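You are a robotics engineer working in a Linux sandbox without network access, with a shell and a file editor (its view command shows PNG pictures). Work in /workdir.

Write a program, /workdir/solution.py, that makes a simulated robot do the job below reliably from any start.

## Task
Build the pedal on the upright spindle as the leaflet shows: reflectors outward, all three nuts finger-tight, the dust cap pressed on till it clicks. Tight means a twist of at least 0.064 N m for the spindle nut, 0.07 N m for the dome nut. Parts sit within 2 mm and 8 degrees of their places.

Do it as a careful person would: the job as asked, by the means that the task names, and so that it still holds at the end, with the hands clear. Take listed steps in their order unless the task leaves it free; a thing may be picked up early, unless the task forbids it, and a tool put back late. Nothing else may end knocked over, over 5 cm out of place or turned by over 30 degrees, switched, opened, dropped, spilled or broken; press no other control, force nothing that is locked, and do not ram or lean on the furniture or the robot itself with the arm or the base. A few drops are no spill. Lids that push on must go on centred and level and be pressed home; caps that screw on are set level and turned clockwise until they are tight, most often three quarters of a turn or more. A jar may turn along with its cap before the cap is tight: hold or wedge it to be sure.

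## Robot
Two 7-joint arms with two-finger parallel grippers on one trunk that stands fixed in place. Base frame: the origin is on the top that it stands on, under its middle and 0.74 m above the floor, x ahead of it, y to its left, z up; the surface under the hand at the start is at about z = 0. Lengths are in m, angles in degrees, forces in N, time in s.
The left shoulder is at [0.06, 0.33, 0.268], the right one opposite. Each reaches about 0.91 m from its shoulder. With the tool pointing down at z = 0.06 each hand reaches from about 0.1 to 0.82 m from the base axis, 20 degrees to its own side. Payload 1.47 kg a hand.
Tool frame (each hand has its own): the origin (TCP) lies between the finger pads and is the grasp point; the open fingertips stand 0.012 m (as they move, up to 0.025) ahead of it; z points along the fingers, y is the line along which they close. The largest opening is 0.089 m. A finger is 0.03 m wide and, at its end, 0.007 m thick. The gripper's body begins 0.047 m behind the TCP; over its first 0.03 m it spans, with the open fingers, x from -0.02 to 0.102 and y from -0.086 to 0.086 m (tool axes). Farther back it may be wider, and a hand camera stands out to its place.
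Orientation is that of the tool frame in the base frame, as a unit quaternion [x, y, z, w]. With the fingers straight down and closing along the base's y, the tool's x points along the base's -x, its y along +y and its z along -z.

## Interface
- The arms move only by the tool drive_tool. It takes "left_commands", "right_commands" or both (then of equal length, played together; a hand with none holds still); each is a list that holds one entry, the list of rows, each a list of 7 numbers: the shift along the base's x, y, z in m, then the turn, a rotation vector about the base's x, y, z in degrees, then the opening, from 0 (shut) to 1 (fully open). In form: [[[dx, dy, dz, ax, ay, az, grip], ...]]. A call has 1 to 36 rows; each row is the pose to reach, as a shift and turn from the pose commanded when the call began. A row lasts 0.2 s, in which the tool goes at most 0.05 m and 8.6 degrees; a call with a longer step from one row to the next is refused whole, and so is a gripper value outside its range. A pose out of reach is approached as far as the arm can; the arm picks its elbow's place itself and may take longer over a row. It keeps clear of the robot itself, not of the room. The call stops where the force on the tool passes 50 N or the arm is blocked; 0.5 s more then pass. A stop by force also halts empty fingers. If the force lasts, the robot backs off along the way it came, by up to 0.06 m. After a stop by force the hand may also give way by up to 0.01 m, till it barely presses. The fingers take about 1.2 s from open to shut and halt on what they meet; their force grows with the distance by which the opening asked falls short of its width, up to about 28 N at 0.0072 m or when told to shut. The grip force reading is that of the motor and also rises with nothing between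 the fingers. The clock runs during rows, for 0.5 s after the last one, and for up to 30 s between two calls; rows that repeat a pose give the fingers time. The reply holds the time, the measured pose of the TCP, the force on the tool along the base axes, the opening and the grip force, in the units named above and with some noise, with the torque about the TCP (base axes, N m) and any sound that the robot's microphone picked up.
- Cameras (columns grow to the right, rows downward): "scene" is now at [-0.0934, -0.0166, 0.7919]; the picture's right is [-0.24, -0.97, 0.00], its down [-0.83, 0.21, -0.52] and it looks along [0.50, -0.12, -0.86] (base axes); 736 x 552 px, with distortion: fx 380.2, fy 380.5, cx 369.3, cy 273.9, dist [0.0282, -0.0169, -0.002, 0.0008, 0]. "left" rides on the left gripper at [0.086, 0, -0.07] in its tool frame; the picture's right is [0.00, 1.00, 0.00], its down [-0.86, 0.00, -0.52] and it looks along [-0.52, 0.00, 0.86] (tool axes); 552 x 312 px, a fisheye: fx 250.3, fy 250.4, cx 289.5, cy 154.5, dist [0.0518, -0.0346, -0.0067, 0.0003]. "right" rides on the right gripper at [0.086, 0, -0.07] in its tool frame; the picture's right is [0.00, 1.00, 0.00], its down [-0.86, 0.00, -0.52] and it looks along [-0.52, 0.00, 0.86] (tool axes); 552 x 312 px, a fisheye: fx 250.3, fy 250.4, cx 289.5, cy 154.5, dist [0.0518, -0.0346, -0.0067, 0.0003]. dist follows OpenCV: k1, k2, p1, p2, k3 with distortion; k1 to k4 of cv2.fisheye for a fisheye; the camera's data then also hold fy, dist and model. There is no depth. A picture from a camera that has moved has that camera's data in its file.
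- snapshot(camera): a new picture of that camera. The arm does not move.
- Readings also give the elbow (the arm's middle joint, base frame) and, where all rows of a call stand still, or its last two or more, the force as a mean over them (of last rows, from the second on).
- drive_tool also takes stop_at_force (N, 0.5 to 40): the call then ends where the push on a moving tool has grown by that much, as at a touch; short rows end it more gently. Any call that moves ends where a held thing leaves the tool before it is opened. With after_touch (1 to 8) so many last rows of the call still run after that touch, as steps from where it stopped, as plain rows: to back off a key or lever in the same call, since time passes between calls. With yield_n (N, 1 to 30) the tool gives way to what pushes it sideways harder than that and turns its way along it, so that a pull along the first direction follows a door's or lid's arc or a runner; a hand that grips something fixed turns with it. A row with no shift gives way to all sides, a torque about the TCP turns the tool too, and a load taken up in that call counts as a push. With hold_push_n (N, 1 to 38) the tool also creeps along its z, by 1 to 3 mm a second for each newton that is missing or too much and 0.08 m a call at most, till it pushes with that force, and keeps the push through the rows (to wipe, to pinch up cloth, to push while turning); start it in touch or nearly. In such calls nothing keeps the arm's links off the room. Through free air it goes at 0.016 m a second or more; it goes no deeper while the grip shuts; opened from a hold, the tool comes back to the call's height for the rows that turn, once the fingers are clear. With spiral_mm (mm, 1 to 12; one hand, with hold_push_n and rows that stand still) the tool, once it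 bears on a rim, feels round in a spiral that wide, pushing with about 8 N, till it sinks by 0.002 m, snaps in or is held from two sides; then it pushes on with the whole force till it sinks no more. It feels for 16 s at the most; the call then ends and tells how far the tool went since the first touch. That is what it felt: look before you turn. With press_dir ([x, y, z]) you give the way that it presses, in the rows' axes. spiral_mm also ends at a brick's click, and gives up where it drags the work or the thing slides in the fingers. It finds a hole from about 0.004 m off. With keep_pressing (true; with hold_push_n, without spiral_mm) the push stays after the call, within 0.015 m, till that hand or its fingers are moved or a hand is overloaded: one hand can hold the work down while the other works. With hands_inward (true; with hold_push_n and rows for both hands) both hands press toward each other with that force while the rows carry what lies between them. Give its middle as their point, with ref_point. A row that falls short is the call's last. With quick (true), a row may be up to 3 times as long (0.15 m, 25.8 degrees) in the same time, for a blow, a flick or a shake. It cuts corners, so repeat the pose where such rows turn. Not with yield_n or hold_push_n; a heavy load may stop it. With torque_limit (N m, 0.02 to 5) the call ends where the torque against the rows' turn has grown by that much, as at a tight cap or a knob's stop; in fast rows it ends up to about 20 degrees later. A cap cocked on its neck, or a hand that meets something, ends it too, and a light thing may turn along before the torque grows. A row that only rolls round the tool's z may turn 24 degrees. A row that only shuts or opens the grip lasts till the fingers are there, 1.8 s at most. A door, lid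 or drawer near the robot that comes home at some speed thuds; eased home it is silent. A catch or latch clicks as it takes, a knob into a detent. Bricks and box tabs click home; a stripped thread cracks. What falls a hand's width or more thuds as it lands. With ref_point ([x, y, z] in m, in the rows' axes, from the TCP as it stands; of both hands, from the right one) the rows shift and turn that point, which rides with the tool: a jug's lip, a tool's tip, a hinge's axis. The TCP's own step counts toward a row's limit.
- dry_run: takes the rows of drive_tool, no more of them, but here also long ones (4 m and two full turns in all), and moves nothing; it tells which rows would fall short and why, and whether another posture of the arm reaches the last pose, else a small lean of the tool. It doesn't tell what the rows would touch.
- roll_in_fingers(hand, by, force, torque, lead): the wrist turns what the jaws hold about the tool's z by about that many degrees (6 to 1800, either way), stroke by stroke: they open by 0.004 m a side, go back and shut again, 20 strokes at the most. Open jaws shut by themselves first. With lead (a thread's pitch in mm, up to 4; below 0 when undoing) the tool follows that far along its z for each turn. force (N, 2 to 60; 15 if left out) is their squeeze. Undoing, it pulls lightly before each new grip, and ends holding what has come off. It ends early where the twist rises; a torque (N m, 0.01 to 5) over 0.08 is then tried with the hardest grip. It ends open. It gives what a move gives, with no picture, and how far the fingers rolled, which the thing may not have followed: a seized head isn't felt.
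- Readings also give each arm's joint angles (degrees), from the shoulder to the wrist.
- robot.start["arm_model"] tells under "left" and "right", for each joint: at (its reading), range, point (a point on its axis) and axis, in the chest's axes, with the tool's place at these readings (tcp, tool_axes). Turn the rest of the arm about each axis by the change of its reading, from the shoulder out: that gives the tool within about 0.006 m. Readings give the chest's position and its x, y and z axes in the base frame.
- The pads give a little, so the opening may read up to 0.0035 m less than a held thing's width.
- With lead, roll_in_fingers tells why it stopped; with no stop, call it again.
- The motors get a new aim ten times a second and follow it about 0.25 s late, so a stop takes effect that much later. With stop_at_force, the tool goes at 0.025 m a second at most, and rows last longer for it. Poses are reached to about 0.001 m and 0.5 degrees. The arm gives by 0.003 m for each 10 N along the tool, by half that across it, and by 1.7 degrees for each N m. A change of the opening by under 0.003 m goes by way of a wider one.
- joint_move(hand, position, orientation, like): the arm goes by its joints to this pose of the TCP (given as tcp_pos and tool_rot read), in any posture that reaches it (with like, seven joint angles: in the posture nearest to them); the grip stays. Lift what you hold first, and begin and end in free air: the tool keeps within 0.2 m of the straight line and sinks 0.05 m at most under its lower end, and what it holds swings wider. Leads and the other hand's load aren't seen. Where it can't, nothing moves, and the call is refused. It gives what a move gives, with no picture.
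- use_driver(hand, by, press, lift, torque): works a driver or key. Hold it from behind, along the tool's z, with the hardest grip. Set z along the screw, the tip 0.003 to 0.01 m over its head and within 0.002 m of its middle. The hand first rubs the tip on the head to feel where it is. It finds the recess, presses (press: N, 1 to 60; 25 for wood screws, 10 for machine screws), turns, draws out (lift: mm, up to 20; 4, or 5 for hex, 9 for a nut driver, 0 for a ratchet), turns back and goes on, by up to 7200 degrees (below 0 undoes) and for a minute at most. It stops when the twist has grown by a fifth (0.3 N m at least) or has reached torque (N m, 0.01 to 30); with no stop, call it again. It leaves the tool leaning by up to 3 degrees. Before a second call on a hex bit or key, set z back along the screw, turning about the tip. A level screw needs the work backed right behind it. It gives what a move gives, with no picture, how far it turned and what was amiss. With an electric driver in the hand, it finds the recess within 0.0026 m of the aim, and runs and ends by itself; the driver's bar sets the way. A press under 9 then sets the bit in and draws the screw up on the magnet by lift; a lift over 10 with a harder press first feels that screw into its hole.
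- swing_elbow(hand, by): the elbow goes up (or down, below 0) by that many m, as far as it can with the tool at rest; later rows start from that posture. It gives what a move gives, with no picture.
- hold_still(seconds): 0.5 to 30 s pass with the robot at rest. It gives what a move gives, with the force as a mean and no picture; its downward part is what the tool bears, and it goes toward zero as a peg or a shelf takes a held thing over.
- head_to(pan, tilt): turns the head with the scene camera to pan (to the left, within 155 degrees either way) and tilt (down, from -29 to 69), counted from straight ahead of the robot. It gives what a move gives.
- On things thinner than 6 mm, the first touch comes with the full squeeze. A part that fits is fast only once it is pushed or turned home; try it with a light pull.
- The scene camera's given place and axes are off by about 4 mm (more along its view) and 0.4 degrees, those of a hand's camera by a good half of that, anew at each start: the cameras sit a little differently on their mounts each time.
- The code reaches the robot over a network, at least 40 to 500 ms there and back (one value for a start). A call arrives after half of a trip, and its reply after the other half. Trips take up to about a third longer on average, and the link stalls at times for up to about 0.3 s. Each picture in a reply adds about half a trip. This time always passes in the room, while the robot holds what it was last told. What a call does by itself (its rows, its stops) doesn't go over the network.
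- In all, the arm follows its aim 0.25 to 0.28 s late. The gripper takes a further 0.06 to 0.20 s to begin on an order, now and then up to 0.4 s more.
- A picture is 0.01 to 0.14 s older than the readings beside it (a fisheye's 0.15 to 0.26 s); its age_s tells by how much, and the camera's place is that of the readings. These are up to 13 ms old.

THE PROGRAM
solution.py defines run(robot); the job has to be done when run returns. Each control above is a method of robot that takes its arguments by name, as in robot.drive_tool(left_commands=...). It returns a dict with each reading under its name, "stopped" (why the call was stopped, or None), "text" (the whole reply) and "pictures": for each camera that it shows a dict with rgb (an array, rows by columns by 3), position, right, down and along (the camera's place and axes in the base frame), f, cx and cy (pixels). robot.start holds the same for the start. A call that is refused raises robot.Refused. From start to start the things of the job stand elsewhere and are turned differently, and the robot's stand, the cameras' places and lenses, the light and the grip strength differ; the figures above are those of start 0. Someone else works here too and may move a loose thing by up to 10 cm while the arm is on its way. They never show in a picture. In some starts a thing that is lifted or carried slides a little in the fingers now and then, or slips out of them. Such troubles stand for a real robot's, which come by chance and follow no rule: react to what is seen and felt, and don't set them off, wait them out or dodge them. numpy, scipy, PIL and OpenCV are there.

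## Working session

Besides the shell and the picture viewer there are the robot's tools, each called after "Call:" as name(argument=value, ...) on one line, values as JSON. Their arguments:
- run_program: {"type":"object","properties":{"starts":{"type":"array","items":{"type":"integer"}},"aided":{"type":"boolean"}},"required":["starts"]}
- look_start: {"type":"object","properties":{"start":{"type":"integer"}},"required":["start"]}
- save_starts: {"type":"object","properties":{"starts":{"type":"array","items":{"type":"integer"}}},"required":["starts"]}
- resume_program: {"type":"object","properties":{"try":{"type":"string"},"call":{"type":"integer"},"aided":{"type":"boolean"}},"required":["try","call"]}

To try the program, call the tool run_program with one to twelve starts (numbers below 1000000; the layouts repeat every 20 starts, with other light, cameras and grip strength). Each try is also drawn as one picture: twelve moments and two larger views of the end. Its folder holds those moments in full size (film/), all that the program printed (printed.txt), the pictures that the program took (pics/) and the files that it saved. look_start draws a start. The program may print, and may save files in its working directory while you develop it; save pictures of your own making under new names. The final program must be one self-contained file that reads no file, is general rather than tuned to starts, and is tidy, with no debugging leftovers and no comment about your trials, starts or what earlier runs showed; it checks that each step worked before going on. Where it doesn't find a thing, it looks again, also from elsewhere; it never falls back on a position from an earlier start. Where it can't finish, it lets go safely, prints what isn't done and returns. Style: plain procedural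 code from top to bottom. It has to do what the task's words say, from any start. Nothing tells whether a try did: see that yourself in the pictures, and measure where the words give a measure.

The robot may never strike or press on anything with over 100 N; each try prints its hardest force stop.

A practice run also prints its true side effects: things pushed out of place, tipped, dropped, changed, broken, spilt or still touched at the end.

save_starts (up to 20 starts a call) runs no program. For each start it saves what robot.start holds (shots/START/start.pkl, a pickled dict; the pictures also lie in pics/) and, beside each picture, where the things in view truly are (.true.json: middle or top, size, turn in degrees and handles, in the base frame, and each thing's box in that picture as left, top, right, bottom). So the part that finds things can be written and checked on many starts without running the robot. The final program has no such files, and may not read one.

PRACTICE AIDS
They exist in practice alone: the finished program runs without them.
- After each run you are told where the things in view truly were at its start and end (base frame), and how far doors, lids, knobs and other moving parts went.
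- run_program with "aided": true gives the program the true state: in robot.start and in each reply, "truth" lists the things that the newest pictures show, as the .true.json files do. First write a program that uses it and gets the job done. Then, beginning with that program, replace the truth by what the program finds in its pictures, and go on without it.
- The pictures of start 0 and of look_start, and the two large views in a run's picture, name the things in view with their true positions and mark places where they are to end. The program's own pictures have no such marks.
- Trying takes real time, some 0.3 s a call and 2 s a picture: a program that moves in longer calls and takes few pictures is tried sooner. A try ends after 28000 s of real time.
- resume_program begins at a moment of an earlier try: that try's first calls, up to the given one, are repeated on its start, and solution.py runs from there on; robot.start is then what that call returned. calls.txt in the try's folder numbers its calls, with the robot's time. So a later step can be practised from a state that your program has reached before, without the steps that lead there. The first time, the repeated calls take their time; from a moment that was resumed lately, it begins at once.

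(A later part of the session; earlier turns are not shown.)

```bash
cd /workdir; wc -l src/*.py; cat src/a_motion.py
```

```text
  248 src/a_motion.py
  154 src/b_camera.py
  202 src/c_shapes.py
  403 src/d_find.py
  281 src/e_room.py
  308 src/f_hand.py
  495 src/g_build.py
 2091 total
"""Builds the block pedal on its spindle with the right hand and that hand's camera.

Lengths are in mm and angles in degrees; they are converted where the robot is called.
A pose is a 4 x 4 matrix in the base frame.
"""
from functools import lru_cache
from itertools import islice, product
from types import SimpleNamespace

import cv2
import numpy as np
from scipy import ndimage
from scipy.spatial import ConvexHull
from scipy.spatial.transform import Rotation

FULL_OPENING = 89.0
ROW_SHIFT, ROW_TURN, ROW_ROLL, MAX_ROWS = 45.0, 8.3, 22.0, 36
UP = np.array([0.0, 0.0, 1.0])

FELL_SHORT = "the hand fell short"

# aim and opening are what the hand was last told; held is the part that it carries.
arm = SimpleNamespace(robot=None, reading=None, aim=None, opening=FULL_OPENING, base=None, held=None, heard="")


class Trouble(Exception):
    """A step did not work."""


class Dropped(Trouble):
    """The held part has left the fingers."""


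class Missing(Trouble):
    """A thing is nowhere to be seen."""


# ---------------------------------------------------------------- poses

def shift(x=0.0, y=0.0, z=0.0):
    pose = np.eye(4)
    pose[:3, 3] = x, y, z
    return pose


def turn(x=0.0, y=0.0, z=0.0):
    """The pose of a rotation vector."""
    pose = np.eye(4)
    pose[:3, :3] = Rotation.from_rotvec([x, y, z], degrees=True).as_matrix()
    return pose


def apply(pose, points):
    return np.asarray(points, float) @ pose[:3, :3].T + pose[:3, 3]


def inverse(pose):
    return np.linalg.inv(pose)


def wrap(angle, period=360.0):
    return (angle + period / 2) % period - period / 2


def bearing(vector):
    return np.degrees(np.arctan2(vector[1], vector[0]))


def heading(angle):
    return np.array([np.cos(np.radians(angle)), np.sin(np.radians(angle)), 0.0])


def turn_between(start, end):
    return Rotation.from_matrix(end[:3, :3] @ start[:3, :3].T).as_rotvec(degrees=True)


def hand_pose(point, yaw, lean=0.0):
    """Fingers down with the camera looking along yaw; a lean points the fingers against that way."""
    return shift(*point) @ turn(z=yaw) @ turn(y=180 + lean)


def hand_yaw(pose):
    return bearing(pose[:3, 1]) - 90


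def hand_lean(pose):
    return np.degrees(np.arctan2(-pose[:3, 2] @ heading(hand_yaw(pose)), -pose[2, 2]))


def about(point, move):
    """The move made about a point instead of the origin."""
    return shift(*point) @ move @ shift(*-np.asarray(point, float))


# ---------------------------------------------------------------- moving the hand

def ask(control, **arguments):
    """Calls one of the robot's controls and notes what the microphone heard."""
    try:
        reply = getattr(arm.robot, control)(**arguments)
    except arm.robot.Refused as why:
        raise Trouble(f"the robot refused a call ({why})") from why
    arm.heard += reply.get("heard") or ""
    return reply


def measured(hand="right"):
    pose = shift(*np.array(arm.reading[hand + "_tcp_pos"]) * 1000)
    pose[:3, :3] = Rotation.from_quat(arm.reading[hand + "_tool_rot"]).as_matrix()
    return pose


def gap():
    return arm.reading["right_opening"] * 1000


def between(start, end, step=ROW_SHIFT, angle=ROW_TURN):
    """Poses along the straight way from start to end."""
    way, spin = end[:3, 3] - start[:3, 3], turn_between(start, end)
    count = int(max(1, np.ceil(np.linalg.norm(way) / step), np.ceil(np.linalg.norm(spin) / angle)))
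    poses = []
    for part in np.arange(1, count + 1) / count:
        pose = turn(*spin * part) @ start
        pose[:3, 3] = start[:3, 3] + way * part
        poses.append(pose)
    return poses


def rows_for(start, poses, openings):
    return [[*map(float, (pose[:3, 3] - start[:3, 3]) / 1000), *map(float, turn_between(start, pose)),
             float(np.clip(opening / FULL_OPENING, 0, 1))] for pose, opening in zip(poses, openings)]


def check_grip():
    part = arm.held
    if part and (gap() < max(part.gap - 2.5, 0.4 * part.gap) or "left the tool" in (arm.reading["stopped"] or "")):
        arm.held = None
        raise Dropped(f"the {part.kind.name} slipped out of the fingers")


def nearest_on(path, pose):
    """The pose, moved onto the nearest point of a path of poses."""
    points = np.array([step[:3, 3] for step in path])
    ways = np.diff(points, axis=0)
    parts = (((pose[:3, 3] - points[:-1]) * ways).sum(1) / ((ways ** 2).sum(1) + 1e-9)).clip(0, 1)
    misses = points[:-1] + ways * parts[:, None] - pose[:3, 3]
    miss = min(misses, key=np.linalg.norm)
    return shift(*miss) @ pose if np.linalg.norm(miss) < 2.5 else pose


def drive(poses, openings=None, **options):
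    """Plays the poses, one a row; returns why it stopped, or None."""
    openings = [arm.opening] * len(poses) if openings is None else openings
    first = 0
    while first < len(poses):
        last = first + 1
        while (last < min(len(poses), first + MAX_ROWS)
               and np.linalg.norm(turn_between(arm.aim, poses[last])) < 170):
            last += 1
        path = [arm.aim] + poses[first:last]
        rows = rows_for(arm.aim, path[1:], openings[first:last])
        arm.reading = ask("drive_tool", right_commands=[rows], **options)
        arm.aim, arm.opening, first = path[-1], openings[last - 1], last
        now, stop = measured(), arm.reading["stopped"]
        miss = now[:3, 3] - arm.aim[:3, 3]
        if "hold_push_n" in options:
            arm.aim = shift(z=miss[2]) @ arm.aim if not stop else now
        elif stop:
            arm.aim = nearest_on(path, now)
        elif np.linalg.norm(miss) > 6 or np.linalg.norm(turn_between(now, arm.aim)) > 3:
            arm.aim, stop = now, FELL_SHORT
        elif not options and np.linalg.norm((path[-1] - path[0])[:3, 3]) > 5:
            # The joints move in small steps, so a small miss tells only a little about where the aim truly is.
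            trust = np.where(np.abs(miss) > 1.8, 0.8, 0.2)
            arm.aim = shift(*trust * miss) @ turn(*0.3 * turn_between(arm.aim, now)) @ arm.aim
        check_grip()
        if stop:
            return stop
    return None


def go(pose, step=ROW_SHIFT, **options):
    """Straight to the pose, through what should be free air."""
    stop = drive(between(arm.aim, pose, step), **options)
    if stop:
        raise Trouble(stop)


def rise(height, step=ROW_SHIFT):
    go(shift(z=height) @ arm.aim, step)


def set_opening(opening):
    return drive([arm.aim], [opening])


def settle(goal, point, tolerance):
    """Goes to the goal and nudges the aim until a point of the tool frame is truly over or under its place there."""
    go(goal, 20)
    for _ in range(12):
        miss = (apply(goal, point) - apply(measured(), point)) * [1, 1, 0]
        if np.linalg.norm(miss) < tolerance:
            break
        go(shift(*0.7 * miss) @ arm.aim)


def feel_down(depth, force=4.0, step=4.0):
    """Lowers the hand by at most that depth; tells whether it touched something."""
    return drive(between(arm.aim, shift(z=-depth) @ arm.aim, step), stop_at_force=force) is not None


def press(force, rows):
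    """Pushes down with that force, as far as it goes."""
    drive([arm.aim] * rows, hold_push_n=force, press_dir=[0, 0, -1])


def ease_off(height):
    """Rises after a push, which leaves the aim deeper than the hand."""
    drive(between(arm.aim, shift(z=height) @ arm.aim, 10))


def wrist_roll_at(pose):
    """The last joint's reading to be expected there, within half a turn of its middle."""
    now = measured()
    swing = wrap(bearing(pose[:3, 3] - arm.base) - bearing(now[:3, 3] - arm.base))
    return wrap(arm.reading["right_joint angles"][6] + swing - hand_yaw(pose) + hand_yaw(now))


def way_across(start, end, other_way=False):
    """Poses from start to end that keep off the arm's own base and within the wrist's range.

    Near the ends of that range, the wrist may get there by turning the other way round.
    """
    ends = [pose[:3, 3] - arm.base for pose in (start, end)]
    swing = wrap(bearing(ends[1]) - bearing(ends[0]))
    roll = wrist_roll_at(end)
    spin = swing - roll + wrist_roll_at(start) + other_way * np.copysign(360, roll)
    leans = hand_lean(start), hand_lean(end)
    radii = [np.hypot(*point[:2]) for point in ends]
    length = np.linalg.norm([np.radians(swing) * max(radii), radii[1] - radii[0], ends[1][2] - ends[0][2]])
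    count = int(max(1, np.ceil(length / 40), np.ceil(np.hypot(spin, leans[1] - leans[0]) / 8)))
    poses = []
    for part in np.arange(1, count) / count:
        point = heading(bearing(ends[0]) + swing * part) * (radii[0] + (radii[1] - radii[0]) * part)
        point[2] = ends[0][2] + (ends[1][2] - ends[0][2]) * part
        poses.append(hand_pose(arm.base + point, hand_yaw(start) + spin * part,
                               leans[0] + (leans[1] - leans[0]) * part))
    return poses + between(poses[-1] if poses else start, end)
```

```bash
cd /workdir; cat src/b_camera.py src/c_shapes.py
```

```text
# ---------------------------------------------------------------- the hand's shape

def tip_length(opening):
    """How far the fingertips stand ahead of the TCP."""
    return 25.0 - 13.0 * (max(opening - 12.0, 0.0) / 77.0) ** 2.2


def hand_boxes(opening):
    """Boxes (x range, y range, z range) round the fingers, knuckles, body, camera and wrist, in the tool frame."""
    half, tip = opening / 2, tip_length(opening)
    boxes = []
    for side in (-1, 1):
        boxes += [((-16, 16), (side * half, side * (half + 7)), (tip - 40, tip)),
                  ((-8, 8), (side * half, side * (half + 14)), (tip - 40, tip - 13)),
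                  ((-18, 18), (side * half, side * (half + 26)), (tip - 52, tip - 34)),
                  ((-18, 18), (side * half, side * (half * 0.65 + 58)), (-60, tip - 52))]
    return boxes + [((-21, 38), (-52, 52), (-77, -47)), ((-38, 38), (-52, 52), (-150, -77)),
                    ((38, 102), (-22, 22), (-110, -55)), ((-62, -38), (-30, 30), (-130, -85)),
                    ((-55, 55), (-55, 55), (-300, -150))]


def box_points(box, step):
    """Points on a box's faces."""
    axes = [np.linspace(low, high, int(abs(high - low) / step) + 2) for low, high in box]
    points = np.stack(np.meshgrid(*axes), -1).reshape(-1, 3)
    return points[np.isclose(points[..., None], box).any((1, 2))]


@lru_cache
def hand_points(opening):
    """Points all over the hand; those behind the fingers stand out a little, to be safe."""
    boxes = hand_boxes(opening)
    fingers = [box_points(box, 4) for box in boxes if box[2][1] > -5]
    return np.vstack(fingers + [box_points(box, 8) + 4 * UP for box in boxes if box[2][1] <= -5])


# ---------------------------------------------------------------- the hand's camera

# mount and offset correct the camera's given place, in its own frame and in the base frame.
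camera = SimpleNamespace(mount=np.eye(4), offset=np.zeros(3), table_colour=None)


def make_view(picture, tool, opening):
    """A picture with its camera's place as given, and the pose and opening of the hand that took it."""
    pose = shift(*np.array(picture["position"]) * 1000 - camera.offset)
    axes = np.array([picture["right"], picture["down"], picture["along"]]).T
    pose[:3, :3] = Rotation.from_matrix(axes).as_matrix()
    rgb = picture["rgb"].astype(np.float32)
    view = SimpleNamespace(rgb=rgb, pose=pose, tool=tool, opening=opening, dist=picture["dist"],
                           focal=np.array([picture["f"], picture["fy"]]),
                           centre=np.array([picture["cx"], picture["cy"]]))
    develop(view)
    return view


def develop(view):
    view.open_sight = open_sight(view)
    view.colour = colour_against_table(view)
    view.light = light_and_tint(view)
    view.grain = edge_directions(view)


def look():
    """A view from where the hand is, once it has come to rest."""
    drive([arm.aim])
    return make_view(ask("snapshot", camera="right")["pictures"]["right"], measured(), gap())


def eye(view):
    return (view.pose @ camera.mount)[:3, 3]


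def project(view, points):
    """Where points of the base frame appear in the fisheye picture."""
    pose = view.pose @ camera.mount
    local = (points - pose[:3, 3]) @ pose[:3, :3]
    off_axis = np.maximum(np.hypot(local[..., 0], local[..., 1]), 1e-9)
    angle = np.minimum(np.arctan2(off_axis, local[..., 2]), 1.3)
    k, square = view.dist, angle * angle
    radius = angle * (1 + square * (k[0] + square * (k[1] + square * (k[2] + square * k[3]))))
    return local[..., :2] * (radius / off_axis)[..., None] * view.focal + view.centre


def sample(image, pixels, method=cv2.INTER_LINEAR):
    """The image's values at an array of pixels of any shape; zero outside of it."""
    count = pixels.size // 2
    padded = np.zeros((count // 256 + 1, 256, 2), np.float32)
    padded.reshape(-1, 2)[:count] = pixels.reshape(-1, 2)
    values = cv2.remap(image, padded, None, method).reshape(-1, *image.shape[2:])
    return values[:count].reshape(*pixels.shape[:-1], *image.shape[2:])


def open_sight(view):
    """1 for the pixels that show the room, 0 for the lens's rim and the fingers."""
    mask = np.zeros(view.rgb.shape[:2], np.uint8)
    cv2.circle(mask, tuple(map(int, view.centre)), int(view.focal[0] * 1.06), 1, -1)
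    mask[:2] = mask[-2:] = mask[:, :2] = mask[:, -2:] = 0
    fingers = np.zeros_like(mask)
    for box in hand_boxes(view.opening)[:8]:
        outline = cv2.convexHull(np.round(project(view, apply(view.tool, box_points(box, 12)))).astype(np.int32))
        cv2.fillConvexPoly(fingers, outline, 1)
    margin = 3 if camera.mount[:3, 3].any() else 17
    return (mask * (1 - cv2.dilate(fingers, np.ones((margin, margin), np.uint8)))).astype(np.float32)


def colour_against_table(view):
    """Lightness, warmth and greenness of each pixel, as logarithms that are zero on the bare table."""
    red, green, blue = np.log(cv2.GaussianBlur(view.rgb, (0, 0), 0.6) + 4).transpose(2, 0, 1)
    colour = np.stack([green, red - blue, green - (red + blue) / 2], -1)
    lit = colour[(view.open_sight > 0) & (green > 4.3)]
    if camera.table_colour is None:
        return colour
    table = lit[np.abs(lit[:, 1] - camera.table_colour[1]) < 0.05]
    lightness = np.median(table[:, 0]) if len(table) > 5000 else camera.table_colour[0]
    return colour - np.float32([lightness, *camera.table_colour[1:]])


def learn_table_colour(views):
    """The commonest colour at table height is the table's."""
    spots = plane((100, -600), (450, 100), 5, 0)
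    seen = np.vstack([sample(view.colour, project(view, spots))[sample(view.open_sight, project(view, spots)) > 0.99]
                      for view in views])
    counts, edges = np.histogram(seen[:, 1], np.arange(-0.5, 1.5, 0.02))
    commonest = edges[np.argmax(ndimage.gaussian_filter1d(counts, 1))] + 0.01
    camera.table_colour = np.median(seen[np.abs(seen[:, 1] - commonest) < 0.05], axis=0)
    for view in views:
        develop(view)


def light_and_tint(view):
    """Linear brightness, and two tints that are zero on the table whether it is lit or shaded."""
    red, green, blue = ((view.rgb / 150) ** 2.2).transpose(2, 0, 1)
    warmth = 0.25 if camera.table_colour is None else camera.table_colour[1]
    red, blue = red * np.exp(-1.1 * warmth), blue * np.exp(1.1 * warmth)
    channels = [(red + 2 * green + blue) / 4, 1.3 * (red - blue), green - (red + blue) / 2]
    return cv2.GaussianBlur(np.stack(channels, -1).astype(np.float32), (0, 0), 0.5)


def edge_directions(view):
    """The direction of the edge at each pixel as a doubled angle, of length 1 on a clear edge."""
    smooth = cv2.GaussianBlur(view.light, (0, 0), 0.6)
    gain = 68 / (smooth[..., :1] + 0.02) ** 0.55
    across, down = (cv2.Sobel(smooth, cv2.CV_32F, *order) / 8 * gain for order in ((1, 0), (0, 1)))
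    doubled = np.stack([(across ** 2 - down ** 2).sum(-1), (2 * across * down).sum(-1)], -1)
    strength = (across ** 2 + down ** 2).sum(-1, keepdims=True)
    rivals = cv2.GaussianBlur(strength, (0, 0), 1.5)[..., None]
    return 1.5 * doubled / (strength + rivals + 12) * view.open_sight[..., None]


def plane(low, high, step, z):
    xs, ys = np.arange(low[0], high[0], step), np.arange(low[1], high[1], step)
    return np.stack(np.broadcast_arrays(xs[:, None], ys[None, :], float(z)), -1)


# ---------------------------------------------------------------- shapes

def ring(diameter, z, x=0.0, y=0.0, corners=32):
    angles = np.arange(corners) * 2 * np.pi / corners
    return np.c_[x + diameter / 2 * np.cos(angles), y + diameter / 2 * np.sin(angles), np.full(corners, z)]


def cylinder(diameter, foot, top, x=0.0, y=0.0, corners=32):
    return np.vstack([ring(diameter, foot, x, y, corners), ring(diameter, top, x, y, corners)])


def hexagon(across_flats, foot, top, x=0.0, y=0.0):
    """A hexagonal prism with two flats facing along y."""
    return cylinder(across_flats / np.cos(np.pi / 6), foot, top, x, y, 6)


def block(length, width, foot, top, x=0.0, y=0.0, chamfer=0.0):
    corners = [(length / 2 - chamfer, width / 2), (length / 2, width / 2 - chamfer)]
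    return np.array([(x + i * a, y + j * b, z) for a, b in corners for i in (-1, 1) for j in (-1, 1)
                     for z in (foot, top)])


def edge_samples(start, end, normal, other_normal, spacing):
    """Rows of point, direction and the normals of the two faces that meet along the edge."""
    length = np.linalg.norm(end - start)
    count = max(1, round(length / spacing))
    return [(start + (end - start) * (k + 0.5) / count, (end - start) / length, normal, other_normal)
            for k in range(count)]


def make_shape(pieces, marks=(), spacing=2.5):
    """A shape from convex pieces, each given by its corners, and closed lines drawn on upper (+1) or lower (-1) faces."""
    hulls = [ConvexHull(piece) for piece in pieces]
    solids = [np.unique(np.round(hull.equations, 5), axis=0) for hull in hulls]
    edges = []
    for hull, solid in zip(hulls, solids):
        own = []
        for face, neighbours in enumerate(hull.neighbors):
            for other in neighbours[neighbours > face]:
                normals = hull.equations[[face, other], :3]
                if normals[0] @ normals[1] < 0.9999:
                    ends = hull.points[np.intersect1d(hull.simplices[face], hull.simplices[other])]
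                    own += edge_samples(*ends, *normals, spacing)
        own = np.array(own)
        edges.append(own[distance_to([other for other in solids if other is not solid], own[:, 0]) > 0.05])
    for line, facing in marks:
        edges += [np.array(edge_samples(start, end, facing * UP, facing * UP, spacing))
                  for start, end in zip(line, np.roll(line, -1, 0))]
    return SimpleNamespace(edges=np.vstack(edges), solids=solids, corners=np.vstack(pieces))


def distance_to(solids, points):
    """How far the points are outside the nearest solid (at least; below zero inside of it)."""
    nearest = np.full(len(points), 1e3)
    for planes in solids:
        nearest = np.minimum(nearest, (points @ planes[:, :3].T + planes[:, 3]).max(1))
    return nearest


def solids_at(shape, pose):
    return [planes @ inverse(pose) for planes in shape.solids]


def joined(things):
    """One shape from pairs of shape and pose."""
    edges = [shape.edges @ pose[:3, :3].T + np.outer([1, 0, 0, 0], pose[:3, 3]) for shape, pose in things]
    return SimpleNamespace(edges=np.vstack(edges), solids=[planes for thing in things for planes in solids_at(*thing)],
                           corners=np.vstack([apply(pose, shape.corners) for shape, pose in things]))


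def hidden_by(solids, points, eye_point):
    hidden = np.zeros(len(points), bool)
    for planes in solids:
        outside = points @ planes[:, :3].T + planes[:, 3] + 0.15
        rate = (eye_point - points) @ planes[:, :3].T + 1e-9
        crossing = -outside / rate
        hidden |= np.where(rate > 0, crossing, 1.0).min(1) > np.where(rate < 0, crossing, 0.0).max(1).clip(0)
    return hidden


ROD_RADIUS, SPINDLE_TOP, BOARD_TOP, STAND_TOP = 29.0, 131.0, 10.0, 6.0
SLOT = np.array([(12, 6.5), (10.3, 6.5), (10.3, 8.3), (6.6, 8.3), (6.6, -8.3), (10.3, -8.3), (10.3, -6.5), (12, -6.5)])

STAND_FITTINGS = ([block(29.7, 37.3, STAND_TOP, 22.3), cylinder(7.8, 22.3, SPINDLE_TOP - 1, corners=24), cylinder(17.8, 33, 36.2)]
                  + [hexagon(9.7, STAND_TOP, 10.3, x, y) for x in (-25, 25) for y in (-35, 35)])
STAND = make_shape([block(70, 90, 0, STAND_TOP)] + STAND_FITTINGS, spacing=4)
STAND_DETAIL = make_shape(STAND_FITTINGS, spacing=2)
STAND_DETAIL.edges = STAND_DETAIL.edges[STAND_DETAIL.edges[:, 0, 2] > 9.9]
LEAFLET = make_shape([np.array([(x, y, z) for x, z in ((0, 0), (134, 265), (193, 0)) for y in (-210, 210)], float)],
                     spacing=8)
LEAFLET.edges = LEAFLET.edges[LEAFLET.edges[:, 0, 0] < 0.506 * LEAFLET.edges[:, 0, 2] + 1]
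LARGE_BEARING = make_shape([cylinder(22, 0, 6)], [(ring(d, z), side) for d in (10, 13.4, 18.8)
                                                  for z, side in ((6, 1), (0, -1))])
SMALL_BEARING = make_shape([cylinder(16, 0, 5, corners=24)], [(ring(8.2, z, corners=20), side)
                                                              for z, side in ((5, 1), (0, -1))])
WASHER = make_shape([cylinder(15, 0, 1.8, corners=24)], [(ring(8.4, z, corners=20), side)
                                                         for z, side in ((1.8, 1), (0, -1))])
SPINDLE_NUT = make_shape([hexagon(13, 0, 6.5)], [(ring(8.4, z, corners=20), side)
                                                 for z, side in ((6.5, 1), (0, -1))], spacing=1.5)
BARREL = make_shape([block(86, 29, 8, 10.5, chamfer=1.5), cylinder(21, 10.5, 83.5), cylinder(26, 0, 8)]
                    + [cylinder(5, 10.5, 81.5, x, corners=16) for x in (-ROD_RADIUS, ROD_RADIUS)],
                    [(ring(16.5, 83.5), 1)], spacing=3.5)
TREAD = make_shape([block(18.6, 24, 0, 62, -2.7), block(5.4, 3.7, 0, 62, 9.3, 10.15), block(5.4, 3.7, 0, 62, 9.3, -10.15),
                    block(1.7, 1.8, 0, 62, 11.15, 7.4), block(1.7, 1.8, 0, 62, 11.15, -7.4)],
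                   [(ring(6, z, corners=12), side) for z, side in ((62, 1), (0, -1))])
TREAD_END = SimpleNamespace(edges=TREAD.edges[TREAD.edges[:, 0, 2] > 61.9], solids=TREAD.solids)
REFLECTOR = make_shape([block(3, 16, 0, 61)])
END_PLATE = make_shape([block(86, 29, 0, 2.5, chamfer=1.5)],
                       [(line, side) for z, side in ((2.5, 1), (0, -1))
                        for line in (ring(22, z), ring(5.9, z, -ROD_RADIUS, corners=12), ring(5.9, z, ROD_RADIUS, corners=12))],
                       spacing=3.5)
DOME_NUT = make_shape([hexagon(11, 0, 8.5), np.vstack([ring(10.4 * np.cos(a), 8.5 + 4.7 * np.sin(a), corners=16)
                                                       for a in (0, 0.45, 0.9, 1.35)])],
                      [(ring(5, 0, corners=10), -1)], spacing=1.8)
DUST_CAP = make_shape([np.vstack([cylinder(25, 0, 18), ring(14, 19.5)])], [(ring(21, 0), -1)])
PEG = make_shape([cylinder(12, 0, 27, corners=8)])
REFLECTOR_HOLDER = make_shape([block(10, 24, 0, 19)])


# ---------------------------------------------------------------- fitting shapes to pictures

def seen_edges(view, shape, pose, blockers=()):
    """The shape's edge samples that the view can show: their numbers, pixels, normals and whether on the outline."""
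    camera_point = apply(inverse(pose), eye(view))
    points, along, first, second = shape.edges.transpose(1, 0, 2)
    facing = [((camera_point - points) * normal).sum(1) > 0 for normal in (first, second)]
    bend = (first * second).sum(1)
    outline = facing[0] != facing[1]
    numbers = np.flatnonzero(outline | (facing[0] & facing[1] & ((bend < 0.6) | (bend > 0.99995))))
    numbers = numbers[~hidden_by(shape.solids, points[numbers], camera_point)]
    placed = apply(pose, points[numbers])
    pixels = project(view, placed)
    way = project(view, apply(pose, points[numbers] + 0.1 * along[numbers])) - pixels
    normals = way[:, ::-1] * [1, -1] / (np.linalg.norm(way, axis=1, keepdims=True) + 1e-9)
    keep = (sample(view.open_sight, pixels) > 0.99) & ~hidden_by(blockers, placed, eye(view))
    return numbers[keep], pixels[keep], normals[keep], outline[numbers[keep]]


def nearest_edges(view, pixels, normals, reach):
    """How far along each normal the clearest edge within reach lies, and its contrast."""
    steps = np.arange(-reach - 1, reach + 1.01, 0.25)
    lines = pixels[:, None] + normals[:, None] * steps[:, None]
    beside = 0.8 * normals[:, None, ::-1] * [1, -1]
    profile = sum(sample(view.light, lines + k * beside, cv2.INTER_CUBIC) for k in (-1, 0, 1)) / 3
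    gain = 68 / (np.abs(profile[..., 0]).mean(1, keepdims=True) + 0.02) ** 0.55
    slope, steps = np.linalg.norm(profile[:, 4:] - profile[:, :-4], axis=2) * gain, steps[3:-3]
    before, here, after = slope[:, :-2], slope[:, 1:-1], slope[:, 2:]
    peaks = here * (here >= before) * (here >= after)
    best = np.arange(len(pixels)), (peaks * np.exp(-(steps / reach) ** 2)).argmax(1)
    bend = np.minimum(before[best] - 2 * here[best] + after[best], -1e-6)
    return steps[best[1]] + 0.125 * np.clip((before[best] - after[best]) / bend, -2, 2), peaks[best]


def fit(views, shape, placed, spreads, reaches=(4, 2.5, 1.5, 1.2), blockers=()):
    """The pose placed(*values) whose edges meet the pictures' edges; spreads tell how far values may be from zero."""
    values = np.zeros(len(spreads))
    for reach in reaches:
        pose, found = placed(*values), []
        for view in views:
            numbers, pixels, normals, outline = seen_edges(view, shape, pose, blockers)
            if len(numbers) > 3:
                offsets, contrast = nearest_edges(view, pixels, normals, reach)
                weights = np.sqrt(np.clip(contrast - 2.5, 0, 20) / 20) * np.where(outline, 1.0, 0.6)
                found.append((view, shape.edges[numbers, 0], pixels + normals * offsets[:, None], normals * weights[:, None]))
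        if not found:
            break

        def misses(trial):
            pose = placed(*trial)
            return np.concatenate([((project(view, apply(pose, points)) - targets) * normals).sum(1)
                                   for view, points, targets, normals in found])

        now = misses(values)
        slopes = np.array([(misses(values + 0.01 * unit) - now) / 0.01 for unit in np.eye(len(values))]).T
        prior, change = (0.5 / np.array(spreads)) ** 2, np.zeros(len(values))
        for _ in range(15):
            trusted = slopes.T / (1 + ((now + slopes @ change) / max(0.3, reach / 5)) ** 2)
            change = -np.linalg.solve(trusted @ slopes + np.diag(prior), trusted @ now + prior * values)
        values = values + change
    return placed(*values)


def edge_match(views, shape, pose, moves=np.zeros((1, 3)), blockers=()):
    """How well the pictures' edges follow the shape's, from about 0 to 1, with the pose shifted by each of the moves."""
    total, count = np.zeros(len(moves)), 8.0
    for view in views:
        numbers, pixels, normals, outline = seen_edges(view, shape, pose, blockers)
        if len(numbers) > 3:
            points = apply(pose, shape.edges[numbers, 0])
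            weights = np.where(outline, 1.0, 0.5)
            doubled = np.c_[normals[:, 0] ** 2 - normals[:, 1] ** 2, 2 * normals[:, 0] * normals[:, 1]]
            if np.abs(moves).max() < 6:
                slopes = project(view, points + np.eye(3)[:, None]) - pixels
                moved = np.float32(moves) @ np.float32(slopes).reshape(3, -1) + np.float32(pixels).ravel()
            else:
                moved = project(view, points + moves[:, None])
            grain = sample(view.grain, moved.reshape(-1, 2)).reshape(len(moves), -1)
            total += grain @ np.float32(doubled * weights[:, None]).ravel()
            count += weights.sum()
    return total / count
```

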